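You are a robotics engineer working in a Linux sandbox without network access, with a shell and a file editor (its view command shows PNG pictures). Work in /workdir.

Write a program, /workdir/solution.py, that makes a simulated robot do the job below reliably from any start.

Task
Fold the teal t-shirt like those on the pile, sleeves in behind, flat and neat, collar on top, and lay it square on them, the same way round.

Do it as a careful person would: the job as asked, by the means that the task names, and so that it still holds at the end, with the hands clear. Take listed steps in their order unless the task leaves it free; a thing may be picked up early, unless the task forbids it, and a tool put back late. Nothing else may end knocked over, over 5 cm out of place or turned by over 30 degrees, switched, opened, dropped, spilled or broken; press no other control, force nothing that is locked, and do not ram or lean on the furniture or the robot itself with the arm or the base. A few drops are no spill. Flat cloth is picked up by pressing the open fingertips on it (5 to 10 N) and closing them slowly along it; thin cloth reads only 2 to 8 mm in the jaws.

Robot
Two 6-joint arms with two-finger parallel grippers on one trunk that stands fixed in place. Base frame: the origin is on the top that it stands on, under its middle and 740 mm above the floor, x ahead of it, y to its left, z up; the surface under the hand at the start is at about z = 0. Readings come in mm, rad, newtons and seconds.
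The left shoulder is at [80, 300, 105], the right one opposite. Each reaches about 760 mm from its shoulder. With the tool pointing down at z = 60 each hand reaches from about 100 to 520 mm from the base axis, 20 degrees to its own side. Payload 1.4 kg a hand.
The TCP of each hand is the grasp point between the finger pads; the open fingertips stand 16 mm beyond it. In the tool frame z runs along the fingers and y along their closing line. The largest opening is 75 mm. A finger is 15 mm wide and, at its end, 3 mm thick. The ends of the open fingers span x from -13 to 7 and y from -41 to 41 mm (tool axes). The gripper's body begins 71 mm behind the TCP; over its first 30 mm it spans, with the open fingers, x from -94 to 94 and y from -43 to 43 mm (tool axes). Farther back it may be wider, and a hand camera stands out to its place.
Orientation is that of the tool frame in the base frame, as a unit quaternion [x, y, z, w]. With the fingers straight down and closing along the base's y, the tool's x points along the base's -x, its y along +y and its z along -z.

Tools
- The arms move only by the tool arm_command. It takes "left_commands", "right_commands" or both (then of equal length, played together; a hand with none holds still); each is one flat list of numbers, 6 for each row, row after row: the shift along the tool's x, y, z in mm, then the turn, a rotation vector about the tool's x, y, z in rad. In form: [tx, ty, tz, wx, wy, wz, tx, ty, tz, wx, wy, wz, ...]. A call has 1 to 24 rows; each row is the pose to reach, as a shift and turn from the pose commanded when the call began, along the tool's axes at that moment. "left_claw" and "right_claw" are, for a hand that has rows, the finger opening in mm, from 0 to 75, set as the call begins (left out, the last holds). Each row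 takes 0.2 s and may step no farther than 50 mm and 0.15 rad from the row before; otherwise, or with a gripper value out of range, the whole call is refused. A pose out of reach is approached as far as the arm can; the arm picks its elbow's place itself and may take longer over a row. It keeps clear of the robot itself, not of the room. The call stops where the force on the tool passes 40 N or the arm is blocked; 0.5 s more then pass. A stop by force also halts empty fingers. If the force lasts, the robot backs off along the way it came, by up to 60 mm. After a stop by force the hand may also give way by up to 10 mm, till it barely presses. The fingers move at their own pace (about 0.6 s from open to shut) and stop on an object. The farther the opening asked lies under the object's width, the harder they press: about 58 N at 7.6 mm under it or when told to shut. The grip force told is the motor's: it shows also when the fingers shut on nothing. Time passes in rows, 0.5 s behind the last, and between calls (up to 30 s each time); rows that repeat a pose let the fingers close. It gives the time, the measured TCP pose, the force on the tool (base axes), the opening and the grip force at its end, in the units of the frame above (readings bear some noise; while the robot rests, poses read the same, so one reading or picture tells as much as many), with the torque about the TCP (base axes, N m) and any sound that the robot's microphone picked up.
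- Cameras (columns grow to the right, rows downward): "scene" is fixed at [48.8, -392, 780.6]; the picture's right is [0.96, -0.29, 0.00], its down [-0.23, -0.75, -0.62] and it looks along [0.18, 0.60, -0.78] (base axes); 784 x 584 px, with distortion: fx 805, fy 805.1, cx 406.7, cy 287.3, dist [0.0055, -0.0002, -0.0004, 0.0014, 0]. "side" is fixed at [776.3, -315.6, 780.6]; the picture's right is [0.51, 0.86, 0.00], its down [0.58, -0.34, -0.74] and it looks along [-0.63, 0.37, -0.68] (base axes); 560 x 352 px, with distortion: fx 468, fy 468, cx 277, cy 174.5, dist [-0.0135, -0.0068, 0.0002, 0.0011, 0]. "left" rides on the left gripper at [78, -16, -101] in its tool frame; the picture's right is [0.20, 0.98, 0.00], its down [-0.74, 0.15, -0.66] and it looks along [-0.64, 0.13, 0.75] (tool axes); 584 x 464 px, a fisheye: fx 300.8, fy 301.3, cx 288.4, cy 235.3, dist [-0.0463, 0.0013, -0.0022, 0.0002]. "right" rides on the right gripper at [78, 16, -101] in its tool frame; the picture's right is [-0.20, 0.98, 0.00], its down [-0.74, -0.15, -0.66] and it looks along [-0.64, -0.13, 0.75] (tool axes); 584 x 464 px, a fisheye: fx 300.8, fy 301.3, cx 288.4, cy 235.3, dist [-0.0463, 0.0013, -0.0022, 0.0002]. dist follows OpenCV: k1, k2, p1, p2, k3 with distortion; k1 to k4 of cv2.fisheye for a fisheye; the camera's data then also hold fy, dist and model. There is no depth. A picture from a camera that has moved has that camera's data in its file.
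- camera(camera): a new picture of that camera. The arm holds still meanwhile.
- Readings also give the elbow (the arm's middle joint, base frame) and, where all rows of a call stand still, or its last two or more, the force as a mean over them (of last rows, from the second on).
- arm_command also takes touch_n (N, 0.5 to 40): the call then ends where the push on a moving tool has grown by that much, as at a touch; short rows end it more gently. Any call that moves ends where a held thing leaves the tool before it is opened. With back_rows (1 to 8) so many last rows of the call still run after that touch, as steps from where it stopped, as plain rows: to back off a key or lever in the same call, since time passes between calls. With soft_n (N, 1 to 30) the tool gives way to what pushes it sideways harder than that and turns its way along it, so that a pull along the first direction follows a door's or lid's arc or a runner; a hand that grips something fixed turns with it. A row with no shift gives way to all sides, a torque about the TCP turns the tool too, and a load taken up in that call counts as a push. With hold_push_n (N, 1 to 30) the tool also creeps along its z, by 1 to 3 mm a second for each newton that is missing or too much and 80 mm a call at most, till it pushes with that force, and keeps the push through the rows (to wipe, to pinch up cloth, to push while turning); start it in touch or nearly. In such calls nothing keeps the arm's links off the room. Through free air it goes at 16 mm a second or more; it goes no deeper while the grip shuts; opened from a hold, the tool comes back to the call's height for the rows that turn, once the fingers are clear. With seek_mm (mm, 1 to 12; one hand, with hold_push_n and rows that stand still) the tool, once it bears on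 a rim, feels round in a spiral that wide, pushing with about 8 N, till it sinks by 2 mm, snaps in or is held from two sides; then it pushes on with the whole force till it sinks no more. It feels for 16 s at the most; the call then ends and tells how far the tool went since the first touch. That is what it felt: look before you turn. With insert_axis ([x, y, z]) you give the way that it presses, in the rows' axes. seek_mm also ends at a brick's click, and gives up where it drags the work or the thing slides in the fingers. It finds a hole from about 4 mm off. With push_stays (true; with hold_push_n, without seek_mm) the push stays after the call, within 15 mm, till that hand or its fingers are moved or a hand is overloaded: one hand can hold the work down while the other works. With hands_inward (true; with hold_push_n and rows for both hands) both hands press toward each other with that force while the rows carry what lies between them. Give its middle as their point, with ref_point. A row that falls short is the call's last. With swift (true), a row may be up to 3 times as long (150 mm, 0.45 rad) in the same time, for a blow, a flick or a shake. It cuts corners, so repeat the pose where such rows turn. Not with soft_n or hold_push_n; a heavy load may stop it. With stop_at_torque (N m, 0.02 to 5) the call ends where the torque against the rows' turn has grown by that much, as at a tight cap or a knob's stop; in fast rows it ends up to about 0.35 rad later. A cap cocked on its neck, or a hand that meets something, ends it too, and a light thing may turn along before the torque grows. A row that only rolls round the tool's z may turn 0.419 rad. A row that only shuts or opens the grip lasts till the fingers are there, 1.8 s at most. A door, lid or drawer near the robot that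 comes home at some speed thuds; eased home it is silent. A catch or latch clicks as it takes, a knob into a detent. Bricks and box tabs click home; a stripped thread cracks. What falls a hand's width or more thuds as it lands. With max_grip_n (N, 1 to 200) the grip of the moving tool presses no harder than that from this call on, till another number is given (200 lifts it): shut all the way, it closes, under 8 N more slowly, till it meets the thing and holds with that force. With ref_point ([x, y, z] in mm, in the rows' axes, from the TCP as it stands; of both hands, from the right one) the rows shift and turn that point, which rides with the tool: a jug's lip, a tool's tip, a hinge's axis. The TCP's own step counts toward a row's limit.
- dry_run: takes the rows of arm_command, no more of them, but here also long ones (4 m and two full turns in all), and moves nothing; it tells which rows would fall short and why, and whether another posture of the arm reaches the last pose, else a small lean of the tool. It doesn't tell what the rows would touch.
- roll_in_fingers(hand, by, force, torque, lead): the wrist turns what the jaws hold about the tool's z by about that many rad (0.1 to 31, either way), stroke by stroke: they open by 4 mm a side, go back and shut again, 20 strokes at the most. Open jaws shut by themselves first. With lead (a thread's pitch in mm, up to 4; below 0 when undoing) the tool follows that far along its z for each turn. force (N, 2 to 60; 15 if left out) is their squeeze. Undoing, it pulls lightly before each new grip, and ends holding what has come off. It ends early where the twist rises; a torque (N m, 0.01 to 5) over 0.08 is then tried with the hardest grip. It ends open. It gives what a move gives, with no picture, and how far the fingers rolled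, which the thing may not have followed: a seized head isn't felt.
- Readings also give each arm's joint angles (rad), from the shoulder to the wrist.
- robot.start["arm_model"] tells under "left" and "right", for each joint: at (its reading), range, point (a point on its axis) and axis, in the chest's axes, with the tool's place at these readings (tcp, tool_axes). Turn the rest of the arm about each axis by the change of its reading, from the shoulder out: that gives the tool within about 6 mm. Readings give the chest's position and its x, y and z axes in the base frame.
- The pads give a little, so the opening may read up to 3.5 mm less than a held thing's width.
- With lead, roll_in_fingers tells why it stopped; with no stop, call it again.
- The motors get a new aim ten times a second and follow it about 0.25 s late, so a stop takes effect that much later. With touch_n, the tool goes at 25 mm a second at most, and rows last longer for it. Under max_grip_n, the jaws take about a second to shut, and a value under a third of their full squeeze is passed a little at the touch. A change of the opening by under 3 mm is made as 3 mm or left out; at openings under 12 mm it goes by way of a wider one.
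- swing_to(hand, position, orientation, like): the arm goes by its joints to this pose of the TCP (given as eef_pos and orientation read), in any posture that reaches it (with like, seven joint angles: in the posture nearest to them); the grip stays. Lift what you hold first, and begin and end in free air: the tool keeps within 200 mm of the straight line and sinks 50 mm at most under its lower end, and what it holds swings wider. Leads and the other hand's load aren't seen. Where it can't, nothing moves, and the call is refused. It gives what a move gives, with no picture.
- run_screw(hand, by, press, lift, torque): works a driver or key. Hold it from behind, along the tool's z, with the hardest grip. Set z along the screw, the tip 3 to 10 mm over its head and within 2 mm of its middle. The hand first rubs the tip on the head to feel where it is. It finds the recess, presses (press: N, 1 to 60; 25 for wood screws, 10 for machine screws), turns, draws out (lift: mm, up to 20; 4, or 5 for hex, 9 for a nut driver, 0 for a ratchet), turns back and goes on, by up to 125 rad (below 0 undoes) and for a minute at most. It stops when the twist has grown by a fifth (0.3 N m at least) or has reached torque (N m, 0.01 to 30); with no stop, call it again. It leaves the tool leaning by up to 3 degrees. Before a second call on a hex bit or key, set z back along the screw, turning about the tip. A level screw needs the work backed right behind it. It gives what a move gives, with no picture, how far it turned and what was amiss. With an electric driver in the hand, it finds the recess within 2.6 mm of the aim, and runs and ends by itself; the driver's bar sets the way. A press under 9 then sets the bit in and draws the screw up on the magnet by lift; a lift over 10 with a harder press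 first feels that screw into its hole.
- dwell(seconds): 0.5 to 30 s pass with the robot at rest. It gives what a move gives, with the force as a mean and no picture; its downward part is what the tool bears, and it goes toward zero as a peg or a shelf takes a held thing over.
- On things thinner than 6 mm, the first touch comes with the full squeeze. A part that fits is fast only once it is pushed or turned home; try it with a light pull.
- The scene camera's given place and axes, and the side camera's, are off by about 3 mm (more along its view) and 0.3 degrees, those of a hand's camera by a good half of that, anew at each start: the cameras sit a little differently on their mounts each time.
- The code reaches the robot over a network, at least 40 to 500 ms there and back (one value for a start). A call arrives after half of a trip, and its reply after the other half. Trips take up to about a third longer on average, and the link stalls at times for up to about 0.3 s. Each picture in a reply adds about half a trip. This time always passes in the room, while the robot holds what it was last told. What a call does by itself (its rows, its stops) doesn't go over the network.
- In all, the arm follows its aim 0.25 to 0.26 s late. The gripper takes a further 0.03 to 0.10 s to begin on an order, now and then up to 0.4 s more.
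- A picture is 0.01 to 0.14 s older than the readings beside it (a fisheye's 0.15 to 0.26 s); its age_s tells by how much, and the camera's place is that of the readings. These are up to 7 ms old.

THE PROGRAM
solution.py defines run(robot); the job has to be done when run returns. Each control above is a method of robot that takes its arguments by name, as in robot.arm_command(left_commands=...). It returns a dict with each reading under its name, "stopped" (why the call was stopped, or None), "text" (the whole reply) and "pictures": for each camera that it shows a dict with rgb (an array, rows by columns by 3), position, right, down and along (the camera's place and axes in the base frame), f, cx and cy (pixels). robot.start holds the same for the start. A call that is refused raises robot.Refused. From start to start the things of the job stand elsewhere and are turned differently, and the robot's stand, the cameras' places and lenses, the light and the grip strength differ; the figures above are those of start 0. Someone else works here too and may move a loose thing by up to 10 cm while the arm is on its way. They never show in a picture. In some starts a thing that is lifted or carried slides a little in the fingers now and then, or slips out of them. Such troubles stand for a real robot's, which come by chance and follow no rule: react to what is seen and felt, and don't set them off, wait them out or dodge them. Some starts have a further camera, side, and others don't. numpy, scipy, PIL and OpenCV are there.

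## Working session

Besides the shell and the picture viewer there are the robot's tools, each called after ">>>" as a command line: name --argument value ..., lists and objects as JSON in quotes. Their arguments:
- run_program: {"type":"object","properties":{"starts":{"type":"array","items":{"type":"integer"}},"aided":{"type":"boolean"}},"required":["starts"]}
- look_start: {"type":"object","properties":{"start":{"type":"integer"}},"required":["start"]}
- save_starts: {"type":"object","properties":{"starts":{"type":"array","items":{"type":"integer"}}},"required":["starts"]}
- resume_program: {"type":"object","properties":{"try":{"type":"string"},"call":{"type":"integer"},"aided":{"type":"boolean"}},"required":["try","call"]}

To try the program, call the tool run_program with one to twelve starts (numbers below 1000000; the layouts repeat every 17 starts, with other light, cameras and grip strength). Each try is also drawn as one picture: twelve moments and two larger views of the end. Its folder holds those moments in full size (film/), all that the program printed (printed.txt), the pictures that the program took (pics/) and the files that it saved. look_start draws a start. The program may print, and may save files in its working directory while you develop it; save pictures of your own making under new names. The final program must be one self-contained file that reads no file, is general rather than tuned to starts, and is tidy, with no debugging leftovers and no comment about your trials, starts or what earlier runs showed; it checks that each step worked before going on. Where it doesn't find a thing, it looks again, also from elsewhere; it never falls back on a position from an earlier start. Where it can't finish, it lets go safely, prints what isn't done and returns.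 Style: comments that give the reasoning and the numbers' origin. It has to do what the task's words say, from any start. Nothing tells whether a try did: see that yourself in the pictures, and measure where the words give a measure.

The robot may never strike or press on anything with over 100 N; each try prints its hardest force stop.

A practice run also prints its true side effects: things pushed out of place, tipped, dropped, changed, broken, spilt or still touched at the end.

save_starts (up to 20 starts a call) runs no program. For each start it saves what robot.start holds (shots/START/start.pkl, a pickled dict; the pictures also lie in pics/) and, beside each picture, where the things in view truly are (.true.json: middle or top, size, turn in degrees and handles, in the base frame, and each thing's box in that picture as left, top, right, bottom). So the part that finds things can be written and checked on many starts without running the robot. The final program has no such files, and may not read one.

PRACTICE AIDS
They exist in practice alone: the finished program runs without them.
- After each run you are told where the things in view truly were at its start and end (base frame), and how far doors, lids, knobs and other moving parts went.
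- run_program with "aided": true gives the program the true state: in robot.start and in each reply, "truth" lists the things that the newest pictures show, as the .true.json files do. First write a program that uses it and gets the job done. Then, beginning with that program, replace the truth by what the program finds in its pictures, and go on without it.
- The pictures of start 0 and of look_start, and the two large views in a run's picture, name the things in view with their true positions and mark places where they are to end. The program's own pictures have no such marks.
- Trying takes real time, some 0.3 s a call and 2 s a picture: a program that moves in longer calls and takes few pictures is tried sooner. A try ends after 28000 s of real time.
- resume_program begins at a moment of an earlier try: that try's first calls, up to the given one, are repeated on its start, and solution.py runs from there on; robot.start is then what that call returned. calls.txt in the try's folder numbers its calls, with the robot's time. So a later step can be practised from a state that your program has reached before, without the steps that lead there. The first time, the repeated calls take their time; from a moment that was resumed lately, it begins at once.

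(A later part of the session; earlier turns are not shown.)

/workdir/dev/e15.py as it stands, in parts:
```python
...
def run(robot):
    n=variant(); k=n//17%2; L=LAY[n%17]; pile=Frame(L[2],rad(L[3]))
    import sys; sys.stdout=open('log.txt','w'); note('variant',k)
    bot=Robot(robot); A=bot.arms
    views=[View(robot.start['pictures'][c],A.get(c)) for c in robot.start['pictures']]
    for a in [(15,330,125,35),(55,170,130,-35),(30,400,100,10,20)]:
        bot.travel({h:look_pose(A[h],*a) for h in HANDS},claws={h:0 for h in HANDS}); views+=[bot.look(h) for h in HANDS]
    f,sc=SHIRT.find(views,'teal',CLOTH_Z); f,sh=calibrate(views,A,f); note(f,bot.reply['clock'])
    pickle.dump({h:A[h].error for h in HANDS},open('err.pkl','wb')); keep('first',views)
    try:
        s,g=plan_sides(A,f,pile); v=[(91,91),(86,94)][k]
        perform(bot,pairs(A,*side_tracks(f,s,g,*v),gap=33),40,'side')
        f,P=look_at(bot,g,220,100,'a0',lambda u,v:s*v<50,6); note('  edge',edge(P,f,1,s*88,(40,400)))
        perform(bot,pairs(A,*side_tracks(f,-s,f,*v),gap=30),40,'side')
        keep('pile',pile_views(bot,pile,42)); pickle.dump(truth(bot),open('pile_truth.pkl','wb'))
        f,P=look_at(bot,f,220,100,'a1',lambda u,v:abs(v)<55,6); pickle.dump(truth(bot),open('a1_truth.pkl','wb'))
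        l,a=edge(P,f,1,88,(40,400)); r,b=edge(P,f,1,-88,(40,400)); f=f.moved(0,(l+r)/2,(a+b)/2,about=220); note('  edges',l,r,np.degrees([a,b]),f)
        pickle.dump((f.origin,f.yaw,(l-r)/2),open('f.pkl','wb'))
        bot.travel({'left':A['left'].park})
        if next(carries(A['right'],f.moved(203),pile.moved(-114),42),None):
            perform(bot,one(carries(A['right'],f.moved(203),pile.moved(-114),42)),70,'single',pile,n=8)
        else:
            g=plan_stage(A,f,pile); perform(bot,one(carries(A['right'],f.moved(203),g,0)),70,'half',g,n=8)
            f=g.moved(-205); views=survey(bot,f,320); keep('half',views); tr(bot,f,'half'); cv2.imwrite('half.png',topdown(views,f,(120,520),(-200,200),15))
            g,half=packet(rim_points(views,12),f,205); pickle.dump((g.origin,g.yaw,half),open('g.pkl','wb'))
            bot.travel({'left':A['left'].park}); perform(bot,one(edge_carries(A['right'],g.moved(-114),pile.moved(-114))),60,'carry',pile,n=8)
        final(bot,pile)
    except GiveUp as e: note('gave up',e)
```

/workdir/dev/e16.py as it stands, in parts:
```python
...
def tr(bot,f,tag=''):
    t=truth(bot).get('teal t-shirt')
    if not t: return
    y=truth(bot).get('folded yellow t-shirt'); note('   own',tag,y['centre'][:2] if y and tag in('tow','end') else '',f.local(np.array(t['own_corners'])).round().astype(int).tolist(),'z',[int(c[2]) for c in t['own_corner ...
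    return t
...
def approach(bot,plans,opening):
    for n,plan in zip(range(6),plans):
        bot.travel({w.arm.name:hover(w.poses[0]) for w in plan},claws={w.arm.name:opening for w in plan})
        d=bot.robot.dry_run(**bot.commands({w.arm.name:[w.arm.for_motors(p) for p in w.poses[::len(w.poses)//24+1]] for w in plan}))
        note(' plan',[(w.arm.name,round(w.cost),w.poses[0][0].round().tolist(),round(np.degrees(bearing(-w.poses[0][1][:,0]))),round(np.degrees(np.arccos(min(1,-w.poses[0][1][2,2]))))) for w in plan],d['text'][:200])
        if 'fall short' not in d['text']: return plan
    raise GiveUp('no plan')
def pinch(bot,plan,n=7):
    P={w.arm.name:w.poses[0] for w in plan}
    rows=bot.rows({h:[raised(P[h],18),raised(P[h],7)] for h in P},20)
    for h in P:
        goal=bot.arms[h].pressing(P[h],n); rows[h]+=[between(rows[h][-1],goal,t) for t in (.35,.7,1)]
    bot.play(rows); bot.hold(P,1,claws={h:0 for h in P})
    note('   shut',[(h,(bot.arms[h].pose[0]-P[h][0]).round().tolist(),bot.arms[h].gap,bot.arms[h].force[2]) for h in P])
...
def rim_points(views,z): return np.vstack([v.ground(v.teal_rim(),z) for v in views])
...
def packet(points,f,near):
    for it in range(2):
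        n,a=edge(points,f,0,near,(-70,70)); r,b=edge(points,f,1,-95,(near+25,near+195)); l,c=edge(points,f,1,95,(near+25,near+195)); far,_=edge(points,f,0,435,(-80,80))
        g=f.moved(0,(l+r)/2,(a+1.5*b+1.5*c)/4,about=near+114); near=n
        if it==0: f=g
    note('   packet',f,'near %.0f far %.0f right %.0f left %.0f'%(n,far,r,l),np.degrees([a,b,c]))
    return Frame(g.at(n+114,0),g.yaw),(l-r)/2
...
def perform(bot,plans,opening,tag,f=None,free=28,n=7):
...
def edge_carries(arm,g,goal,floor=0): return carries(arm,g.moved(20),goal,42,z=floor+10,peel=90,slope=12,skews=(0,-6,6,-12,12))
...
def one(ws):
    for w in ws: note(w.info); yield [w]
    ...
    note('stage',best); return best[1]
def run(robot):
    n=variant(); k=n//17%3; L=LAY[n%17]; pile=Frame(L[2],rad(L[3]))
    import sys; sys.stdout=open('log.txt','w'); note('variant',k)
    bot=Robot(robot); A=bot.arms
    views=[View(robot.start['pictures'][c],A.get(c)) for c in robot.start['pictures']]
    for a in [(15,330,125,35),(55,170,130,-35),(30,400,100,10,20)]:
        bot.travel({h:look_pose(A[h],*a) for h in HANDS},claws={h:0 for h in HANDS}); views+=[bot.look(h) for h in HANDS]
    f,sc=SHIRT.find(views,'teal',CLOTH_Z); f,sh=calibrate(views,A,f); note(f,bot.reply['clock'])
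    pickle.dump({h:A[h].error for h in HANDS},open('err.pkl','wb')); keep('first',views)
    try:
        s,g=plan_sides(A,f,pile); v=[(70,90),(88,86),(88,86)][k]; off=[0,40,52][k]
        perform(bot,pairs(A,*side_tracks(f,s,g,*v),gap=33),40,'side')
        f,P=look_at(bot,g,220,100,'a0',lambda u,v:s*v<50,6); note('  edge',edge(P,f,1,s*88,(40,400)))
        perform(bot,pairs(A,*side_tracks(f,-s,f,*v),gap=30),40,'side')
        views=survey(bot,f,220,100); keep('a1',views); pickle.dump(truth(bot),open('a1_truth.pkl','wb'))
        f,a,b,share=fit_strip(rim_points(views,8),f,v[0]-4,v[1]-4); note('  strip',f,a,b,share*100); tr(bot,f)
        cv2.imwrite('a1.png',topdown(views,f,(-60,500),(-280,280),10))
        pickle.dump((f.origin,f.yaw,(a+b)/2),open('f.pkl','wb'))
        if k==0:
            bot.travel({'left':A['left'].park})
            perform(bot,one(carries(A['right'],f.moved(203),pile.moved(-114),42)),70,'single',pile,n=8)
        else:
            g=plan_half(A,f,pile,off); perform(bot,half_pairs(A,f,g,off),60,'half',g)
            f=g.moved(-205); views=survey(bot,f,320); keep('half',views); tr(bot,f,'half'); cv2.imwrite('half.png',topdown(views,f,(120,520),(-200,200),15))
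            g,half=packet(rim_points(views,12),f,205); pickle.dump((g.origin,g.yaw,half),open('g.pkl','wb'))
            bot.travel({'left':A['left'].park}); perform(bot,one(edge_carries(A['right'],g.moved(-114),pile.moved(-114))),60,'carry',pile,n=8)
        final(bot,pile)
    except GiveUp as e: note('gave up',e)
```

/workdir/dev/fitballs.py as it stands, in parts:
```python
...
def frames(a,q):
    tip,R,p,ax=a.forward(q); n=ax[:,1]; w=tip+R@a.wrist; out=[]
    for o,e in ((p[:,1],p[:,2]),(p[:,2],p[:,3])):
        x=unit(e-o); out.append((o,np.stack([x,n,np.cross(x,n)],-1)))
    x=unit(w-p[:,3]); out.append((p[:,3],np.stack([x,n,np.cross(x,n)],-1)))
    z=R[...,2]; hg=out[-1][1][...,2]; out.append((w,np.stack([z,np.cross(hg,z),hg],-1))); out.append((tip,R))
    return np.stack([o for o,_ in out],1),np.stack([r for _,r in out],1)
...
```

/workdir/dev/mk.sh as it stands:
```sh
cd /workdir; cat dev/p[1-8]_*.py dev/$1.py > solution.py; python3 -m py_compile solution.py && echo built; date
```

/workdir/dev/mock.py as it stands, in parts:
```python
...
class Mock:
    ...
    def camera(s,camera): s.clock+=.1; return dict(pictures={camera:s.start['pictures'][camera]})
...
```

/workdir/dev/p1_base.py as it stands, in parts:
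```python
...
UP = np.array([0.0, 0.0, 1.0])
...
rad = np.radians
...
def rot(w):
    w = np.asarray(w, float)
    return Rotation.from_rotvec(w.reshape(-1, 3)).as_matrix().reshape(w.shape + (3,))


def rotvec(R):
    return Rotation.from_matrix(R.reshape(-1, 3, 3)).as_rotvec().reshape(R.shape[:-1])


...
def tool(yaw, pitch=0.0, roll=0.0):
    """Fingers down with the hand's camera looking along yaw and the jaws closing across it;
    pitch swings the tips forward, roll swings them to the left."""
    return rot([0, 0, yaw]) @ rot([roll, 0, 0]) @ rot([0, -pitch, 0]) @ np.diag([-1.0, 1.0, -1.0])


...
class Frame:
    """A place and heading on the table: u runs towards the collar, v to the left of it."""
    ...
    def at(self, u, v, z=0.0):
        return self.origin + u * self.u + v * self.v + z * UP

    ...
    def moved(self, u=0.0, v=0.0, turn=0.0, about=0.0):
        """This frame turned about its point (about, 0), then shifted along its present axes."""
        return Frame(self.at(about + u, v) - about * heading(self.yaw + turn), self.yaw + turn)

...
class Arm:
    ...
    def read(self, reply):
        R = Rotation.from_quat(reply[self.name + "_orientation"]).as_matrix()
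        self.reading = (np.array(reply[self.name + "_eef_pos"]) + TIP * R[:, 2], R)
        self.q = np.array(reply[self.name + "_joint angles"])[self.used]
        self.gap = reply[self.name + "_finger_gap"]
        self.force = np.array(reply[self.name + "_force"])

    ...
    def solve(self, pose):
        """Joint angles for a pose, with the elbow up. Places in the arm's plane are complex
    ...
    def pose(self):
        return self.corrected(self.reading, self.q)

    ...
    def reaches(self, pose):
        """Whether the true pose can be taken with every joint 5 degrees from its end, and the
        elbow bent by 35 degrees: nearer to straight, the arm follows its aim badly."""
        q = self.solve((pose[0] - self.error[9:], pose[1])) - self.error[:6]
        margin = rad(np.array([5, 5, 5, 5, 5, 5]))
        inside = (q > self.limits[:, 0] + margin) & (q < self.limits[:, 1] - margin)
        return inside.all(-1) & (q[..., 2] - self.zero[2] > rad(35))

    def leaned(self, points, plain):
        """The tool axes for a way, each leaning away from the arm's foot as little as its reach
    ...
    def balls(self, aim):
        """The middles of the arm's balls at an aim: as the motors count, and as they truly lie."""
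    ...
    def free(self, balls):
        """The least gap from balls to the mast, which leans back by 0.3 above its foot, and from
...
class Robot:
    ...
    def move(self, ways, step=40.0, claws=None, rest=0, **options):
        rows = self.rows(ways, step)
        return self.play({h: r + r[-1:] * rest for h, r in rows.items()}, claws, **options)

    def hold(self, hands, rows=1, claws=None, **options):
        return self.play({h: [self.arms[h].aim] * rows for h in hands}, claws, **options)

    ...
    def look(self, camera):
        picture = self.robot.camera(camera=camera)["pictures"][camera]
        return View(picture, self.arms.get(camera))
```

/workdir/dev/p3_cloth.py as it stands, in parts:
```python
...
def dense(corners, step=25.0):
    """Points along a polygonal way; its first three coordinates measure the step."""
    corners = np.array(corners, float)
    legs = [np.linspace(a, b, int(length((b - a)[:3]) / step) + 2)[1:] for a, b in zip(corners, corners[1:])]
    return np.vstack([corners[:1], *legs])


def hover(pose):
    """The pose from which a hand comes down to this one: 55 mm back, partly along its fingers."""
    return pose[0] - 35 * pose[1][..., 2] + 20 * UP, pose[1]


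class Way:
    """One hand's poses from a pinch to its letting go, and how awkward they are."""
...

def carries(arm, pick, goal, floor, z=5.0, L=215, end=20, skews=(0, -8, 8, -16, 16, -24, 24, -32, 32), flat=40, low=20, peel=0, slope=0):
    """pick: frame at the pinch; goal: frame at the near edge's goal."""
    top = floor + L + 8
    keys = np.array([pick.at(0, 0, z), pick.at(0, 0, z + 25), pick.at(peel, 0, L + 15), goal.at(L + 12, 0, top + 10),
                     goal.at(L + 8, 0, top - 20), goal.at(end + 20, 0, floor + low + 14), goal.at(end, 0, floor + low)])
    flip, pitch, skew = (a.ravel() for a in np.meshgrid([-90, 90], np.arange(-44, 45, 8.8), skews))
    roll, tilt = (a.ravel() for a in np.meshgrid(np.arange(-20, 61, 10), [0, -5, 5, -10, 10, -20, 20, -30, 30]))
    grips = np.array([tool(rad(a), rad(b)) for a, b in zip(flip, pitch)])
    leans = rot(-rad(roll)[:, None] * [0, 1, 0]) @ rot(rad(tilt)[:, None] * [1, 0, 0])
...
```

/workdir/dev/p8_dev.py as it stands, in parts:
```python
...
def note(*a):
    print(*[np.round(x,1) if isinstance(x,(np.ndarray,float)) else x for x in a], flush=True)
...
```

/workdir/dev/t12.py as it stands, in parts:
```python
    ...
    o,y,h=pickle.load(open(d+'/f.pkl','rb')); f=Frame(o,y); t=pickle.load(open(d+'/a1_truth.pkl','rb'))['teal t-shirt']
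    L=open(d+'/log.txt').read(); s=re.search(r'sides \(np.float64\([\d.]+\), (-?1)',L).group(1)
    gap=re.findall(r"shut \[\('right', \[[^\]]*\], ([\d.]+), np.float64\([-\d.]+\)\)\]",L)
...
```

View /workdir/dev/v.png

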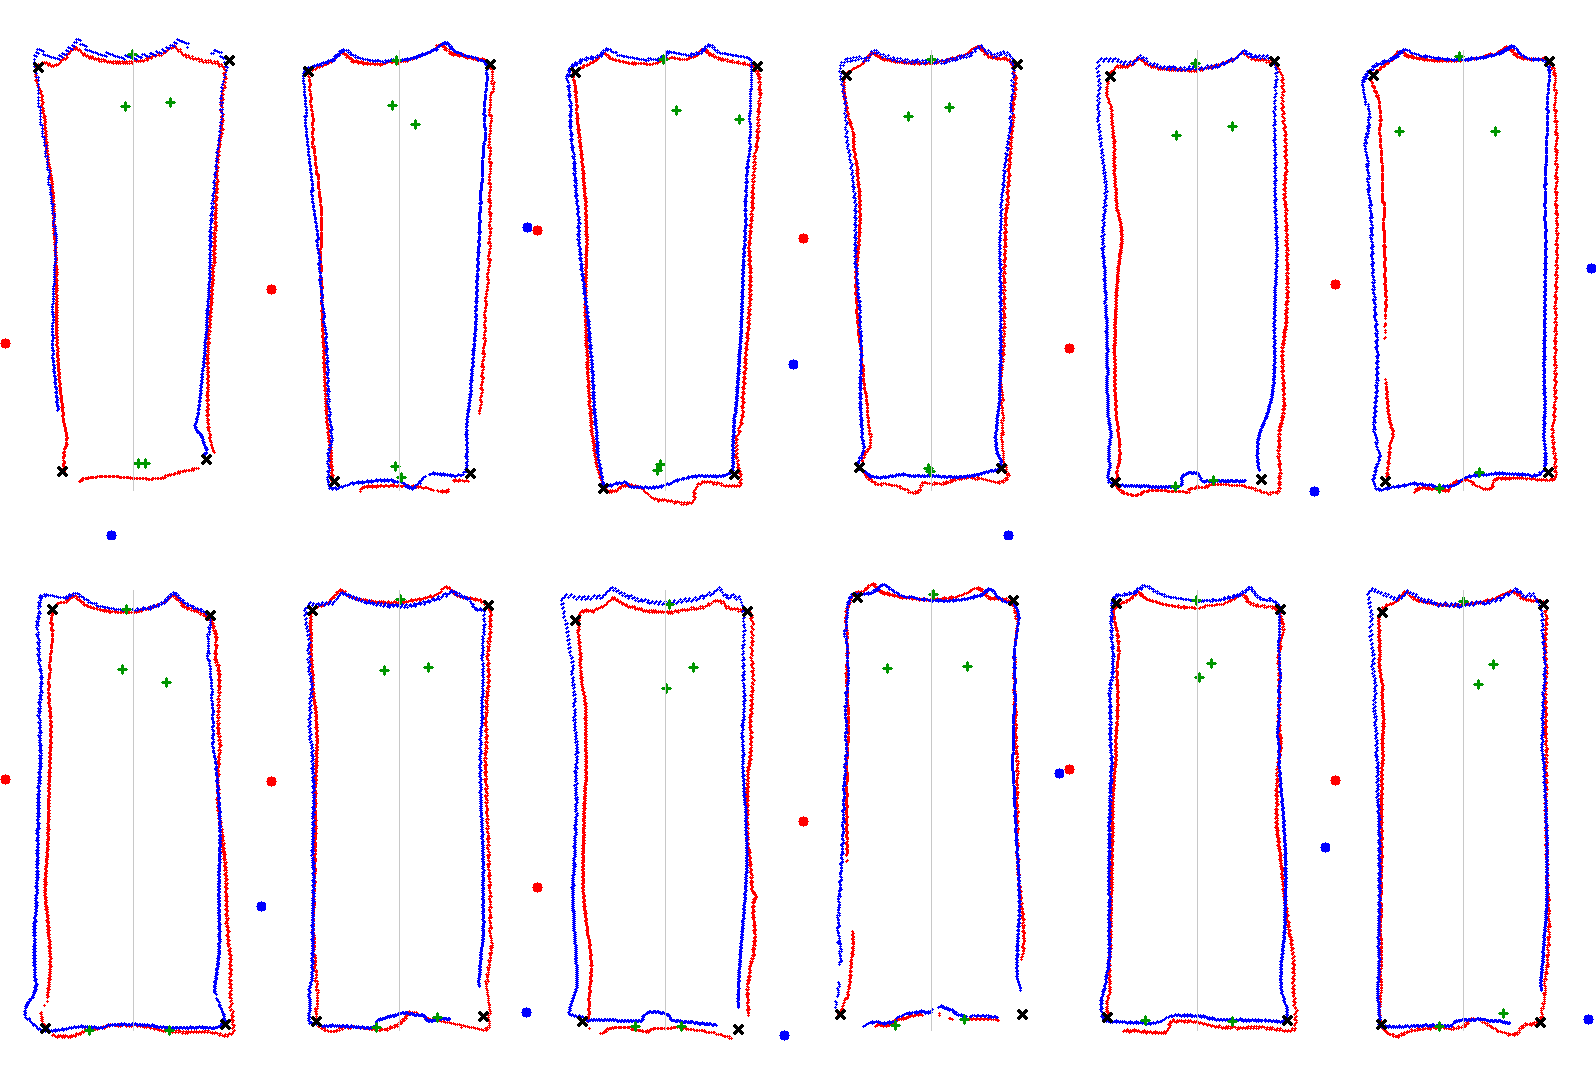

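```bash
cd /workdir/dev && python3 - <<'E'
s=open('p3_cloth.py').read()
i=s.index('def carries')
s=s[:i]+'''def carries(arm, pick, goal, floor, z=5.0, L=215, end=20, skews=(0, -8, 8, -16, 16, -24, 24, -32, 32), flat=40, low=20, peel=0, slope=0, high=285):
    """pick: frame at the pinch; goal: frame at the near edge's goal."""
    top = floor + L + 8
    pick, goal = pick.moved(), goal.moved()
    keys = np.array([pick.at(0, 0, z), pick.at(0, 0, z + 25), pick.at(peel, 0, L - 15), pick.at(peel, 0, high), goal.at(L + 12, 0, max(high, top + 10)),
                     goal.at(L + 8, 0, top - 20), goal.at(end + 20, 0, floor + low + 14), goal.at(end, 0, floor + low)])
    flip, pitch, skew = (a.ravel() for a in np.meshgrid([-90, 90], np.arange(-44, 45, 8.8), skews))
    roll, tilt = (a.ravel() for a in np.meshgrid(np.arange(-20, 61, 10), [0, -5, 5, -10, 10, -20, 20, -30, 30]))
    grips = np.array([tool(rad(a), rad(b)) for a, b in zip(flip, pitch)])
    leans = rot(-rad(roll)[:, None] * [0, 1, 0]) @ rot(rad(tilt)[:, None] * [1, 0, 0])
    first = rot((pick.yaw + rad(skew))[:, None] * UP)
    axes = [first @ rot([0, -rad(slope), 0]) @ grips] * 2
    cost = np.where(arm.reaches((keys[0], axes[0])) & arm.reaches(hover((keys[0], axes[0]))), 1.5 * abs(skew) + pitch ** 2 / 50, np.inf)
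    last = rot(goal.yaw * UP)
    upright = tilt ** 2 / 4 + roll ** 2 / 400
    for k, turn, price in ((2, first[:, None], upright), (3, first[:, None], upright), (4, last, upright),
                           (5, last, upright), (7, last, tilt ** 2 / 4 + (roll - flat) ** 2 / 100)):
        tried = turn @ leans @ grips[:, None]
        good = arm.reaches((keys[k], tried)) & np.isfinite(cost)[:, None]
        if k == 7 and good.any():
            good[good] = arm.free(arm.balls((keys[k], tried[good]))) > 12
        price = np.where(good, price, np.inf)
        cost = cost + price.min(1)
        axes += [tried[np.arange(len(tried)), price.argmin(1)]] * (2 if k == 7 else 1)
    W = dense(np.c_[keys, np.arange(len(keys))], 30)
    for i in np.argsort(cost)[:min(25, np.isfinite(cost).sum())]:
        k = np.minimum(W[:, 3].astype(int), len(keys) - 2)
        A = np.array([a[i] for a in axes])
        plain = A[k] @ rot((W[:, 3] - k)[:, None] * rotvec(A[k].swapaxes(1, 2) @ A[k + 1]))
        R, lean, whole = arm.leaned(W[:, :3], plain)
        points = np.vstack([W[:, :3], keys[-1] - 20 * R[-1, :, 2], keys[-1] - 45 * R[-1, :, 2] + 20 * UP])
        R = np.concatenate([R, R[-1:], R[-1:]])
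        points = points + 3 * R[:, :, 0]
        q = arm.solve((points, R))
        if whole and arm.reaches((points, R)).all() and abs(np.diff(q, axis=0)).max() < 0.6 and arm.free(arm.balls((points, R))).min() > 5:
            way = Way(arm, points, R, None, cost[i])
            way.marks = [int(np.argmax(W[:, 3] >= j - 1e-6)) + 1 for j in range(8)]
            way.frames = pick, goal
            way.info = dict(flip=int(flip[i]), pitch=round(pitch[i]), skew=int(skew[i]), lean=round(np.degrees(lean.max())),
                            rt=[(round(np.degrees(np.arctan2(M[0, 2], M[2, 2]))), round(np.degrees(np.arcsin(-M[1, 2])))) for M in
                                [(first[i] if j < 4 else last).T @ A[j] @ grips[i].T for j in (2, 3, 4, 5, 7)]])
            yield way
'''
open('p3_cloth.py','w').write(s)
e=open('e16.py').read()
e=e.replace('def run(robot):','''def hang_note(bot,f,tag):
    bot.reply=dict(bot.reply,truth=bot.robot.camera(camera='right').get('truth',[])); [bot.look(c) for c in bot.fixed]
    a=bot.arms['right']; tr(bot,Frame(a.pose[0],f.yaw),tag); note('     tip z',a.pose[0][2],'lag',np.degrees(rotvec(a.reading[1]@a.aim[1].T)@np.array([f.u,f.v,UP]).T))
def carry(bot,plans,opening,tag):
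    note(tag); (w,)=approach(bot,plans,opening); pinch(bot,[w],8); m=w.marks
    bot.move({'right':w.poses[1:m[3]]},step=32,rest=4); hang_note(bot,w.frames[0],'hang0')
    bot.move({'right':w.poses[m[3]:m[4]]},step=22,rest=4); hang_note(bot,w.frames[1],'hang1')
    bot.move({'right':w.poses[m[4]:-2]},step=32)
    note('   down',(w.arm.pose[0]-w.poses[-3][0]).round().tolist(),w.arm.gap,bot.reply['clock'])
    bot.hold(['right'],1,claws={'right':28}); bot.move({'right':w.poses[-2:]},step=30)
def run(robot):''')
e=e.replace("k=n//17%3","k=n//17%2").replace("v=[(70,90),(88,86),(88,86)][k]; off=[0,40,52][k]","v=[(72,89),(88,86)][k]; off=54")
e=e.replace("perform(bot,one(carries(A['right'],f.moved(203),pile.moved(-114),42)),70,'single',pile,n=8)","carry(bot,one(carries(A['right'],f.moved(203),pile.moved(-114),42)),70,'single')")
e=e.replace("perform(bot,one(edge_carries(A['right'],g.moved(-114),pile.moved(-114))),60,'carry',pile,n=8)","carry(bot,one(edge_carries(A['right'],g.moved(-114),pile.moved(-114))),60,'carry')")
e=e.replace("rim_points(views,8)","rim_points(views,13)").replace("packet(rim_points(views,12)","packet(rim_points(views,22)")
open('e17.py','w').write(e)
E
sh mk.sh e17
L=""; for l in 0 4 1 7 5 9; do for k in 0 1; do L="$L $((l+17*(20+k)))"; done; done; echo $L
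(python3 mock.py 340 357 344 361 341 358 & python3 mock.py 347 364 345 362 349 366; wait); for n in $L; do echo $n $((n%17)) $((n/17%2)) $(grep -E "^stage" /tmp/m_start$n/log.txt | sed 's/np.int64//g;s/np.float64//g') $(grep flip /tmp/m_start$n/log.txt | sed 's/np.int64//g;s/np.float64//g'); done
```

```text
built
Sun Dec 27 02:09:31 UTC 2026
340 357 344 361 341 358 347 364 345 362 349 366
347 clock 69 calls 30 []
364 clock 89 calls 39 []
345 clock 74 calls 31 []
362 clock 97 calls 40 []
349 clock 76 calls 31 []
366 clock 98 calls 40 []
340 clock 79 calls 31 []
357 clock 98 calls 40 []
344 clock 77 calls 32 []
361 clock 93 calls 39 []
341 clock 75 calls 31 []
358 clock 98 calls 40 []
340 0 0 {'flip': -90, 'pitch': 9, 'skew': 0, 'lean': 0, 'rt': [(-20, 0), (-30, 0), (-60, 0), (-50, 0), (-40, 0)]}
357 0 1 stage ((61.4351793791277), (215, -120, 50.0 deg)) {'flip': -90, 'pitch': 9, 'skew': 0, 'lean': 0, 'rt': [(-20, 0), (-30, 0), (-60, 0), (-50, 0), (-40, 0)]}
344 4 0 {'flip': -90, 'pitch': 0, 'skew': 0, 'lean': 0, 'rt': [(-20, 0), (-40, 0), (-40, 0), (-30, 0), (-30, 0)]}
361 4 1 stage ((50.156126461190475), (215, -120, 24.0 deg)) {'flip': -90, 'pitch': 0, 'skew': 0, 'lean': 0, 'rt': [(-20, 0), (-30, 0), (-40, 0), (-30, 0), (-30, 0)]}
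341 1 0 {'flip': 90, 'pitch': 18, 'skew': 0, 'lean': 0, 'rt': [(-10, 0), (-30, 0), (-40, 0), (-30, 0), (-40, 0)]}
358 1 1 stage ((64.51319299235746), (215, -40, 0.0 deg)) {'flip': 90, 'pitch': 9, 'skew': 0, 'lean': 0, 'rt': [(-20, 0), (-40, 0), (-40, 0), (-30, 0), (-40, 0)]}
347 7 0 {'flip': -90, 'pitch': 9, 'skew': 0, 'lean': 0, 'rt': [(-20, 0), (-40, 0), (-50, 0), (-40, 0), (-40, 0)]}
364 7 1 stage ((70.25592610005046), (215, -120, 50.0 deg)) {'flip': -90, 'pitch': 9, 'skew': 0, 'lean': 0, 'rt': [(-20, 0), (-30, 0), (-50, 0), (-40, 0), (-40, 0)]}
345 5 0 {'flip': 90, 'pitch': 9, 'skew': 0, 'lean': 0, 'rt': [(-20, 0), (-50, 0), (-30, 0), (-30, 0), (-20, 0)]}
362 5 1 stage ((62.68898738888976), (215, -80, 12.0 deg)) {'flip': 90, 'pitch': 9, 'skew': 0, 'lean': 0, 'rt': [(-20, 0), (-30, 0), (-30, 0), (-30, 0), (-20, 0)]}
349 9 0 {'flip': -90, 'pitch': -9, 'skew': 8, 'lean': 0, 'rt': [(-20, 0), (-40, 0), (-40, 0), (-30, 0), (-40, 0)]}
366 9 1 stage ((51.51515899970575), (215, -40, 24.0 deg)) {'flip': 90, 'pitch': 0, 'skew': 0, 'lean': 0, 'rt': [(-20, 0), (-40, 0), (-30, 0), (-30, 0), (-40, 0)]}
```

>>> run_program --starts '[340,357,344,361,341,358,347,364,345,362,349,366]' --aided true

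```text
start 340: the program ran to its end; ended at 96 s after 52 calls; force stops 0; side effects: none; picture: runs/020_start340/film.png
truly, at the start (base frame, mm): teal t-shirt middle [302.0, -14.0, 2.0], its own corners (two of the hem, then the upper outer ends) [[25.0, -83.0, 2.0], [279.0, -299.0, 2.0], [568.0, -90.0, 3.0], [183.0, 236.0, 3.0]], the middle of its top edge [433.0, 140.0, 2.0], 100% lying open; folded yellow t-shirt middle [498.0, -328.0, 31.0], turned -35.0 degrees; folded red t-shirt middle [507.0, -318.0, 10.0], turned -37.0 degrees; starch tin middle [177.0, 559.0, 159.0], turned -45.0 degrees
truly, at the end (base frame, mm): teal t-shirt middle [493.0, -330.0, 56.0], its own corners (two of the hem, then the upper outer ends) [[510.0, -295.0, 50.0], [529.0, -287.0, 48.0], [525.0, -274.0, 43.0], [573.0, -291.0, 48.0]], the middle of its top edge [570.0, -230.0, 38.0], 29% lying open; folded yellow t-shirt middle [498.0, -328.0, 31.0], turned -35.0 degrees; folded red t-shirt middle [507.0, -318.0, 10.0], turned -37.0 degrees; starch tin middle [177.0, 559.0, 159.0], turned -45.0 degrees; soap tin middle [85.0, 651.0, 139.0], turned -45.0 degrees

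start 357: the program ran to its end; ended at 133 s after 66 calls; force stops 0; side effects: none; picture: runs/020_start357/film.png
truly, at the start (base frame, mm): teal t-shirt middle [302.0, -14.0, 2.0], its own corners (two of the hem, then the upper outer ends) [[25.0, -83.0, 2.0], [279.0, -299.0, 2.0], [568.0, -90.0, 3.0], [183.0, 236.0, 3.0]], the middle of its top edge [433.0, 140.0, 2.0], 100% lying open; folded yellow t-shirt middle [498.0, -328.0, 31.0], turned -35.0 degrees; folded red t-shirt middle [507.0, -318.0, 10.0], turned -37.0 degrees; starch tin middle [177.0, 559.0, 159.0], turned -45.0 degrees
truly, at the end (base frame, mm): teal t-shirt middle [511.0, -328.0, 60.0], its own corners (two of the hem, then the upper outer ends) [[495.0, -251.0, 50.0], [548.0, -298.0, 56.0], [567.0, -324.0, 43.0], [558.0, -262.0, 46.0]], the middle of its top edge [589.0, -240.0, 49.0], 29% lying open; folded yellow t-shirt middle [498.0, -328.0, 31.0], turned -35.0 degrees; folded red t-shirt middle [507.0, -318.0, 10.0], turned -37.0 degrees; starch tin middle [177.0, 559.0, 159.0], turned -45.0 degrees; soap tin middle [85.0, 651.0, 139.0], turned -45.0 degrees

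start 344: the program ran to its end; ended at 102 s after 53 calls; force stops 0; side effects: none; picture: runs/020_start344/film.png
truly, at the start (base frame, mm): teal t-shirt middle [402.0, 90.0, 2.0], its own corners (two of the hem, then the upper outer ends) [[134.0, 189.0, 2.0], [223.0, -132.0, 2.0], [579.0, -123.0, 3.0], [445.0, 363.0, 3.0]], the middle of its top edge [597.0, 143.0, 2.0], 100% lying open; folded yellow t-shirt middle [348.0, -330.0, 31.0], turned -66.0 degrees; folded red t-shirt middle [360.0, -333.0, 10.0], turned -69.0 degrees; button tin middle [670.0, -460.0, 146.0], turned -90.0 degrees; starch tin middle [670.0, 520.0, 159.0], turned -90.0 degrees; soap tin middle [670.0, 650.0, 139.0], turned -90.0 degrees
truly, at the end (base frame, mm): teal t-shirt middle [340.0, -335.0, 57.0], its own corners (two of the hem, then the upper outer ends) [[386.0, -307.0, 53.0], [394.0, -312.0, 53.0], [403.0, -305.0, 43.0], [418.0, -333.0, 60.0]], the middle of its top edge [448.0, -288.0, 43.0], 28% lying open; folded yellow t-shirt middle [348.0, -330.0, 31.0], turned -66.0 degrees; folded red t-shirt middle [360.0, -333.0, 10.0], turned -69.0 degrees; button tin middle [670.0, -460.0, 146.0], turned -90.0 degrees; starch tin middle [670.0, 520.0, 159.0], turned -90.0 degrees

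start 361: the program ran to its end; ended at 121 s after 65 calls; force stops 0; side effects: none; picture: runs/020_start361/film.png
truly, at the start (base frame, mm): teal t-shirt middle [402.0, 90.0, 2.0], its own corners (two of the hem, then the upper outer ends) [[134.0, 189.0, 2.0], [223.0, -132.0, 2.0], [579.0, -123.0, 3.0], [445.0, 363.0, 3.0]], the middle of its top edge [597.0, 143.0, 2.0], 100% lying open; folded yellow t-shirt middle [348.0, -330.0, 31.0], turned -66.0 degrees; folded red t-shirt middle [360.0, -333.0, 10.0], turned -69.0 degrees; button tin middle [670.0, -460.0, 146.0], turned -90.0 degrees; starch tin middle [670.0, 520.0, 159.0], turned -90.0 degrees; soap tin middle [670.0, 650.0, 139.0], turned -90.0 degrees
truly, at the end (base frame, mm): teal t-shirt middle [354.0, -338.0, 61.0], its own corners (two of the hem, then the upper outer ends) [[405.0, -268.0, 45.0], [404.0, -349.0, 43.0], [469.0, -354.0, 41.0], [389.0, -320.0, 64.0]], the middle of its top edge [447.0, -301.0, 53.0], 25% lying open; folded yellow t-shirt middle [348.0, -330.0, 31.0], turned -66.0 degrees; folded red t-shirt middle [360.0, -333.0, 10.0], turned -69.0 degrees; button tin middle [670.0, -460.0, 146.0], turned -90.0 degrees; starch tin middle [670.0, 520.0, 159.0], turned -90.0 degrees

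start 341: the program ran to its end; ended at 96 s after 52 calls; force stops 0; side effects: none; picture: runs/020_start341/film.png
truly, at the start (base frame, mm): teal t-shirt middle [342.0, 78.0, 2.0], its own corners (two of the hem, then the upper outer ends) [[134.0, 273.0, 2.0], [91.0, -57.0, 2.0], [423.0, -187.0, 3.0], [489.0, 313.0, 3.0]], the middle of its top edge [543.0, 52.0, 2.0], 100% lying open; folded yellow t-shirt middle [381.0, -321.0, 31.0], turned -107.0 degrees; folded red t-shirt middle [388.0, -331.0, 10.0], turned -109.0 degrees; button tin middle [670.0, -460.0, 146.0], turned -90.0 degrees; starch tin middle [670.0, 520.0, 159.0], turned -90.0 degrees; soap tin middle [670.0, 650.0, 139.0], turned -90.0 degrees
truly, at the end (base frame, mm): teal t-shirt middle [376.0, -317.0, 60.0], its own corners (two of the hem, then the upper outer ends) [[410.0, -345.0, 49.0], [430.0, -330.0, 51.0], [439.0, -336.0, 43.0], [435.0, -348.0, 55.0]], the middle of its top edge [493.0, -349.0, 41.0], 27% lying open; folded yellow t-shirt middle [381.0, -321.0, 31.0], turned -107.0 degrees; folded red t-shirt middle [388.0, -331.0, 10.0], turned -109.0 degrees; button tin middle [670.0, -460.0, 146.0], turned -90.0 degrees; starch tin middle [670.0, 520.0, 159.0], turned -90.0 degrees

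start 358: the program ran to its end; ended at 136 s after 66 calls; force stops 0; side effects: none; picture: runs/020_start358/film.png
truly, at the start (base frame, mm): teal t-shirt middle [342.0, 78.0, 2.0], its own corners (two of the hem, then the upper outer ends) [[134.0, 273.0, 2.0], [91.0, -57.0, 2.0], [423.0, -187.0, 3.0], [489.0, 313.0, 3.0]], the middle of its top edge [543.0, 52.0, 2.0], 100% lying open; folded yellow t-shirt middle [381.0, -321.0, 31.0], turned -107.0 degrees; folded red t-shirt middle [388.0, -331.0, 10.0], turned -109.0 degrees; button tin middle [670.0, -460.0, 146.0], turned -90.0 degrees; starch tin middle [670.0, 520.0, 159.0], turned -90.0 degrees; soap tin middle [670.0, 650.0, 139.0], turned -90.0 degrees
truly, at the end (base frame, mm): teal t-shirt middle [377.0, -334.0, 60.0], its own corners (two of the hem, then the upper outer ends) [[473.0, -296.0, 49.0], [417.0, -383.0, 47.0], [453.0, -370.0, 43.0], [419.0, -396.0, 55.0]], the middle of its top edge [488.0, -379.0, 52.0], 27% lying open; folded yellow t-shirt middle [381.0, -321.0, 31.0], turned -107.0 degrees; folded red t-shirt middle [388.0, -331.0, 10.0], turned -109.0 degrees; button tin middle [670.0, -460.0, 146.0], turned -90.0 degrees

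start 347: the program ran to its end; ended at 84 s after 51 calls; force stops 0; side effects: none; picture: runs/020_start347/film.png
truly, at the start (base frame, mm): teal t-shirt middle [353.0, 84.0, 2.0], its own corners (two of the hem, then the upper outer ends) [[89.0, -23.0, 2.0], [364.0, -193.0, 7.0], [628.0, 45.0, 3.0], [202.0, 316.0, 2.0]], the middle of its top edge [462.0, 255.0, 2.0], 100% lying open; folded yellow t-shirt middle [423.0, -302.0, 31.0], turned -16.0 degrees; folded red t-shirt middle [435.0, -297.0, 10.0], turned -18.0 degrees; starch tin middle [177.0, 559.0, 159.0], turned -45.0 degrees
truly, at the end (base frame, mm): teal t-shirt middle [418.0, -311.0, 58.0], its own corners (two of the hem, then the upper outer ends) [[438.0, -262.0, 53.0], [431.0, -252.0, 53.0], [389.0, -235.0, 54.0], [472.0, -253.0, 59.0]], the middle of its top edge [465.0, -197.0, 62.0], 25% lying open; folded yellow t-shirt middle [423.0, -302.0, 31.0], turned -16.0 degrees; folded red t-shirt middle [435.0, -297.0, 10.0], turned -18.0 degrees; starch tin middle [177.0, 559.0, 159.0], turned -45.0 degrees; soap tin middle [85.0, 651.0, 139.0], turned -45.0 degrees

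start 364: the program ran to its end; ended at 134 s after 65 calls; force stops 0; side effects: none; picture: runs/020_start364/film.png
truly, at the start (base frame, mm): teal t-shirt middle [353.0, 84.0, 2.0], its own corners (two of the hem, then the upper outer ends) [[89.0, -23.0, 2.0], [364.0, -193.0, 7.0], [628.0, 45.0, 3.0], [202.0, 316.0, 2.0]], the middle of its top edge [462.0, 255.0, 2.0], 100% lying open; folded yellow t-shirt middle [423.0, -302.0, 31.0], turned -16.0 degrees; folded red t-shirt middle [435.0, -297.0, 10.0], turned -18.0 degrees
truly, at the end (base frame, mm): teal t-shirt middle [415.0, -308.0, 59.0], its own corners (two of the hem, then the upper outer ends) [[377.0, -223.0, 65.0], [441.0, -240.0, 46.0], [406.0, -243.0, 55.0], [470.0, -245.0, 56.0]], the middle of its top edge [483.0, -210.0, 56.0], 27% lying open; folded yellow t-shirt middle [423.0, -302.0, 31.0], turned -16.0 degrees; folded red t-shirt middle [435.0, -297.0, 10.0], turned -18.0 degrees

start 345: the program ran to its end; ended at 108 s after 52 calls; force stops 0; side effects: none; picture: runs/020_start345/film.png
truly, at the start (base frame, mm): teal t-shirt middle [387.0, 105.0, 2.0], its own corners (two of the hem, then the upper outer ends) [[193.0, 314.0, 2.0], [127.0, -12.0, 2.0], [449.0, -165.0, 3.0], [550.0, 329.0, 3.0]], the middle of its top edge [586.0, 64.0, 2.0], 100% lying open; folded yellow t-shirt middle [295.0, -350.0, 31.0], turned -98.0 degrees; folded red t-shirt middle [304.0, -365.0, 10.0], turned -101.0 degrees; button tin middle [670.0, -460.0, 146.0], turned -90.0 degrees; starch tin middle [670.0, 520.0, 159.0], turned -90.0 degrees; soap tin middle [670.0, 650.0, 139.0], turned -90.0 degrees
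truly, at the end (base frame, mm): teal t-shirt middle [291.0, -346.0, 59.0], its own corners (two of the hem, then the upper outer ends) [[322.0, -345.0, 44.0], [331.0, -347.0, 44.0], [358.0, -348.0, 43.0], [362.0, -363.0, 47.0]], the middle of its top edge [416.0, -357.0, 30.0], 27% lying open; folded yellow t-shirt middle [295.0, -350.0, 31.0], turned -98.0 degrees; folded red t-shirt middle [304.0, -365.0, 10.0], turned -101.0 degrees; button tin middle [670.0, -460.0, 146.0], turned -90.0 degrees; starch tin middle [670.0, 520.0, 159.0], turned -90.0 degrees

start 362: the program ran to its end; ended at 126 s after 67 calls; force stops 0; side effects: none; picture: runs/020_start362/film.png
truly, at the start (base frame, mm): teal t-shirt middle [387.0, 105.0, 2.0], its own corners (two of the hem, then the upper outer ends) [[193.0, 314.0, 2.0], [127.0, -12.0, 2.0], [449.0, -165.0, 3.0], [550.0, 329.0, 3.0]], the middle of its top edge [586.0, 64.0, 2.0], 100% lying open; folded yellow t-shirt middle [295.0, -350.0, 31.0], turned -98.0 degrees; folded red t-shirt middle [304.0, -365.0, 10.0], turned -101.0 degrees; button tin middle [670.0, -460.0, 146.0], turned -90.0 degrees; starch tin middle [670.0, 520.0, 159.0], turned -90.0 degrees; soap tin middle [670.0, 650.0, 139.0], turned -90.0 degrees
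truly, at the end (base frame, mm): teal t-shirt middle [286.0, -345.0, 57.0], its own corners (two of the hem, then the upper outer ends) [[379.0, -329.0, 52.0], [370.0, -402.0, 51.0], [327.0, -350.0, 52.0], [345.0, -369.0, 64.0]], the middle of its top edge [390.0, -359.0, 43.0], 28% lying open; folded yellow t-shirt middle [295.0, -350.0, 31.0], turned -98.0 degrees; folded red t-shirt middle [304.0, -365.0, 10.0], turned -101.0 degrees; button tin middle [670.0, -460.0, 146.0], turned -90.0 degrees; starch tin middle [670.0, 520.0, 159.0], turned -90.0 degrees

start 349: the program ran to its end; ended at 100 s after 52 calls; force stops 0; side effects: none; picture: runs/020_start349/film.png
truly, at the start (base frame, mm): teal t-shirt middle [377.0, 86.0, 2.0], its own corners (two of the hem, then the upper outer ends) [[105.0, 173.0, 2.0], [208.0, -144.0, 2.0], [563.0, -119.0, 3.0], [408.0, 361.0, 3.0]], the middle of its top edge [570.0, 148.0, 2.0], 100% lying open; folded yellow t-shirt middle [365.0, -392.0, 31.0], turned -100.0 degrees; folded red t-shirt middle [373.0, -406.0, 10.0], turned -102.0 degrees; button tin middle [620.0, -460.0, 146.0], turned -90.0 degrees; starch tin middle [620.0, 520.0, 159.0], turned -90.0 degrees; soap tin middle [620.0, 650.0, 139.0], turned -90.0 degrees
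truly, at the end (base frame, mm): teal t-shirt middle [356.0, -390.0, 58.0], its own corners (two of the hem, then the upper outer ends) [[419.0, -376.0, 55.0], [421.0, -400.0, 45.0], [425.0, -421.0, 44.0], [422.0, -401.0, 57.0]], the middle of its top edge [476.0, -416.0, 51.0], 27% lying open; folded yellow t-shirt middle [364.0, -392.0, 31.0], turned -100.0 degrees; folded red t-shirt middle [373.0, -406.0, 10.0], turned -102.0 degrees; button tin middle [620.0, -460.0, 146.0], turned -90.0 degrees

start 366: the program ran to its end; ended at 128 s after 66 calls; force stops 0; side effects: none; picture: runs/020_start366/film.png
truly, at the start (base frame, mm): teal t-shirt middle [377.0, 86.0, 2.0], its own corners (two of the hem, then the upper outer ends) [[105.0, 173.0, 2.0], [208.0, -144.0, 2.0], [563.0, -119.0, 3.0], [408.0, 361.0, 3.0]], the middle of its top edge [570.0, 148.0, 2.0], 100% lying open; folded yellow t-shirt middle [365.0, -392.0, 31.0], turned -100.0 degrees; folded red t-shirt middle [373.0, -406.0, 10.0], turned -102.0 degrees; button tin middle [620.0, -460.0, 146.0], turned -90.0 degrees; starch tin middle [620.0, 520.0, 159.0], turned -90.0 degrees; soap tin middle [620.0, 650.0, 139.0], turned -90.0 degrees
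truly, at the end (base frame, mm): teal t-shirt middle [344.0, -400.0, 58.0], its own corners (two of the hem, then the upper outer ends) [[447.0, -380.0, 49.0], [428.0, -425.0, 58.0], [394.0, -404.0, 56.0], [399.0, -455.0, 62.0]], the middle of its top edge [447.0, -439.0, 44.0], 26% lying open; folded yellow t-shirt middle [364.0, -392.0, 31.0], turned -100.0 degrees; folded red t-shirt middle [373.0, -406.0, 10.0], turned -102.0 degrees; button tin middle [620.0, -460.0, 146.0], turned -90.0 degrees; starch tin middle [620.0, 520.0, 159.0], turned -90.0 degrees
```

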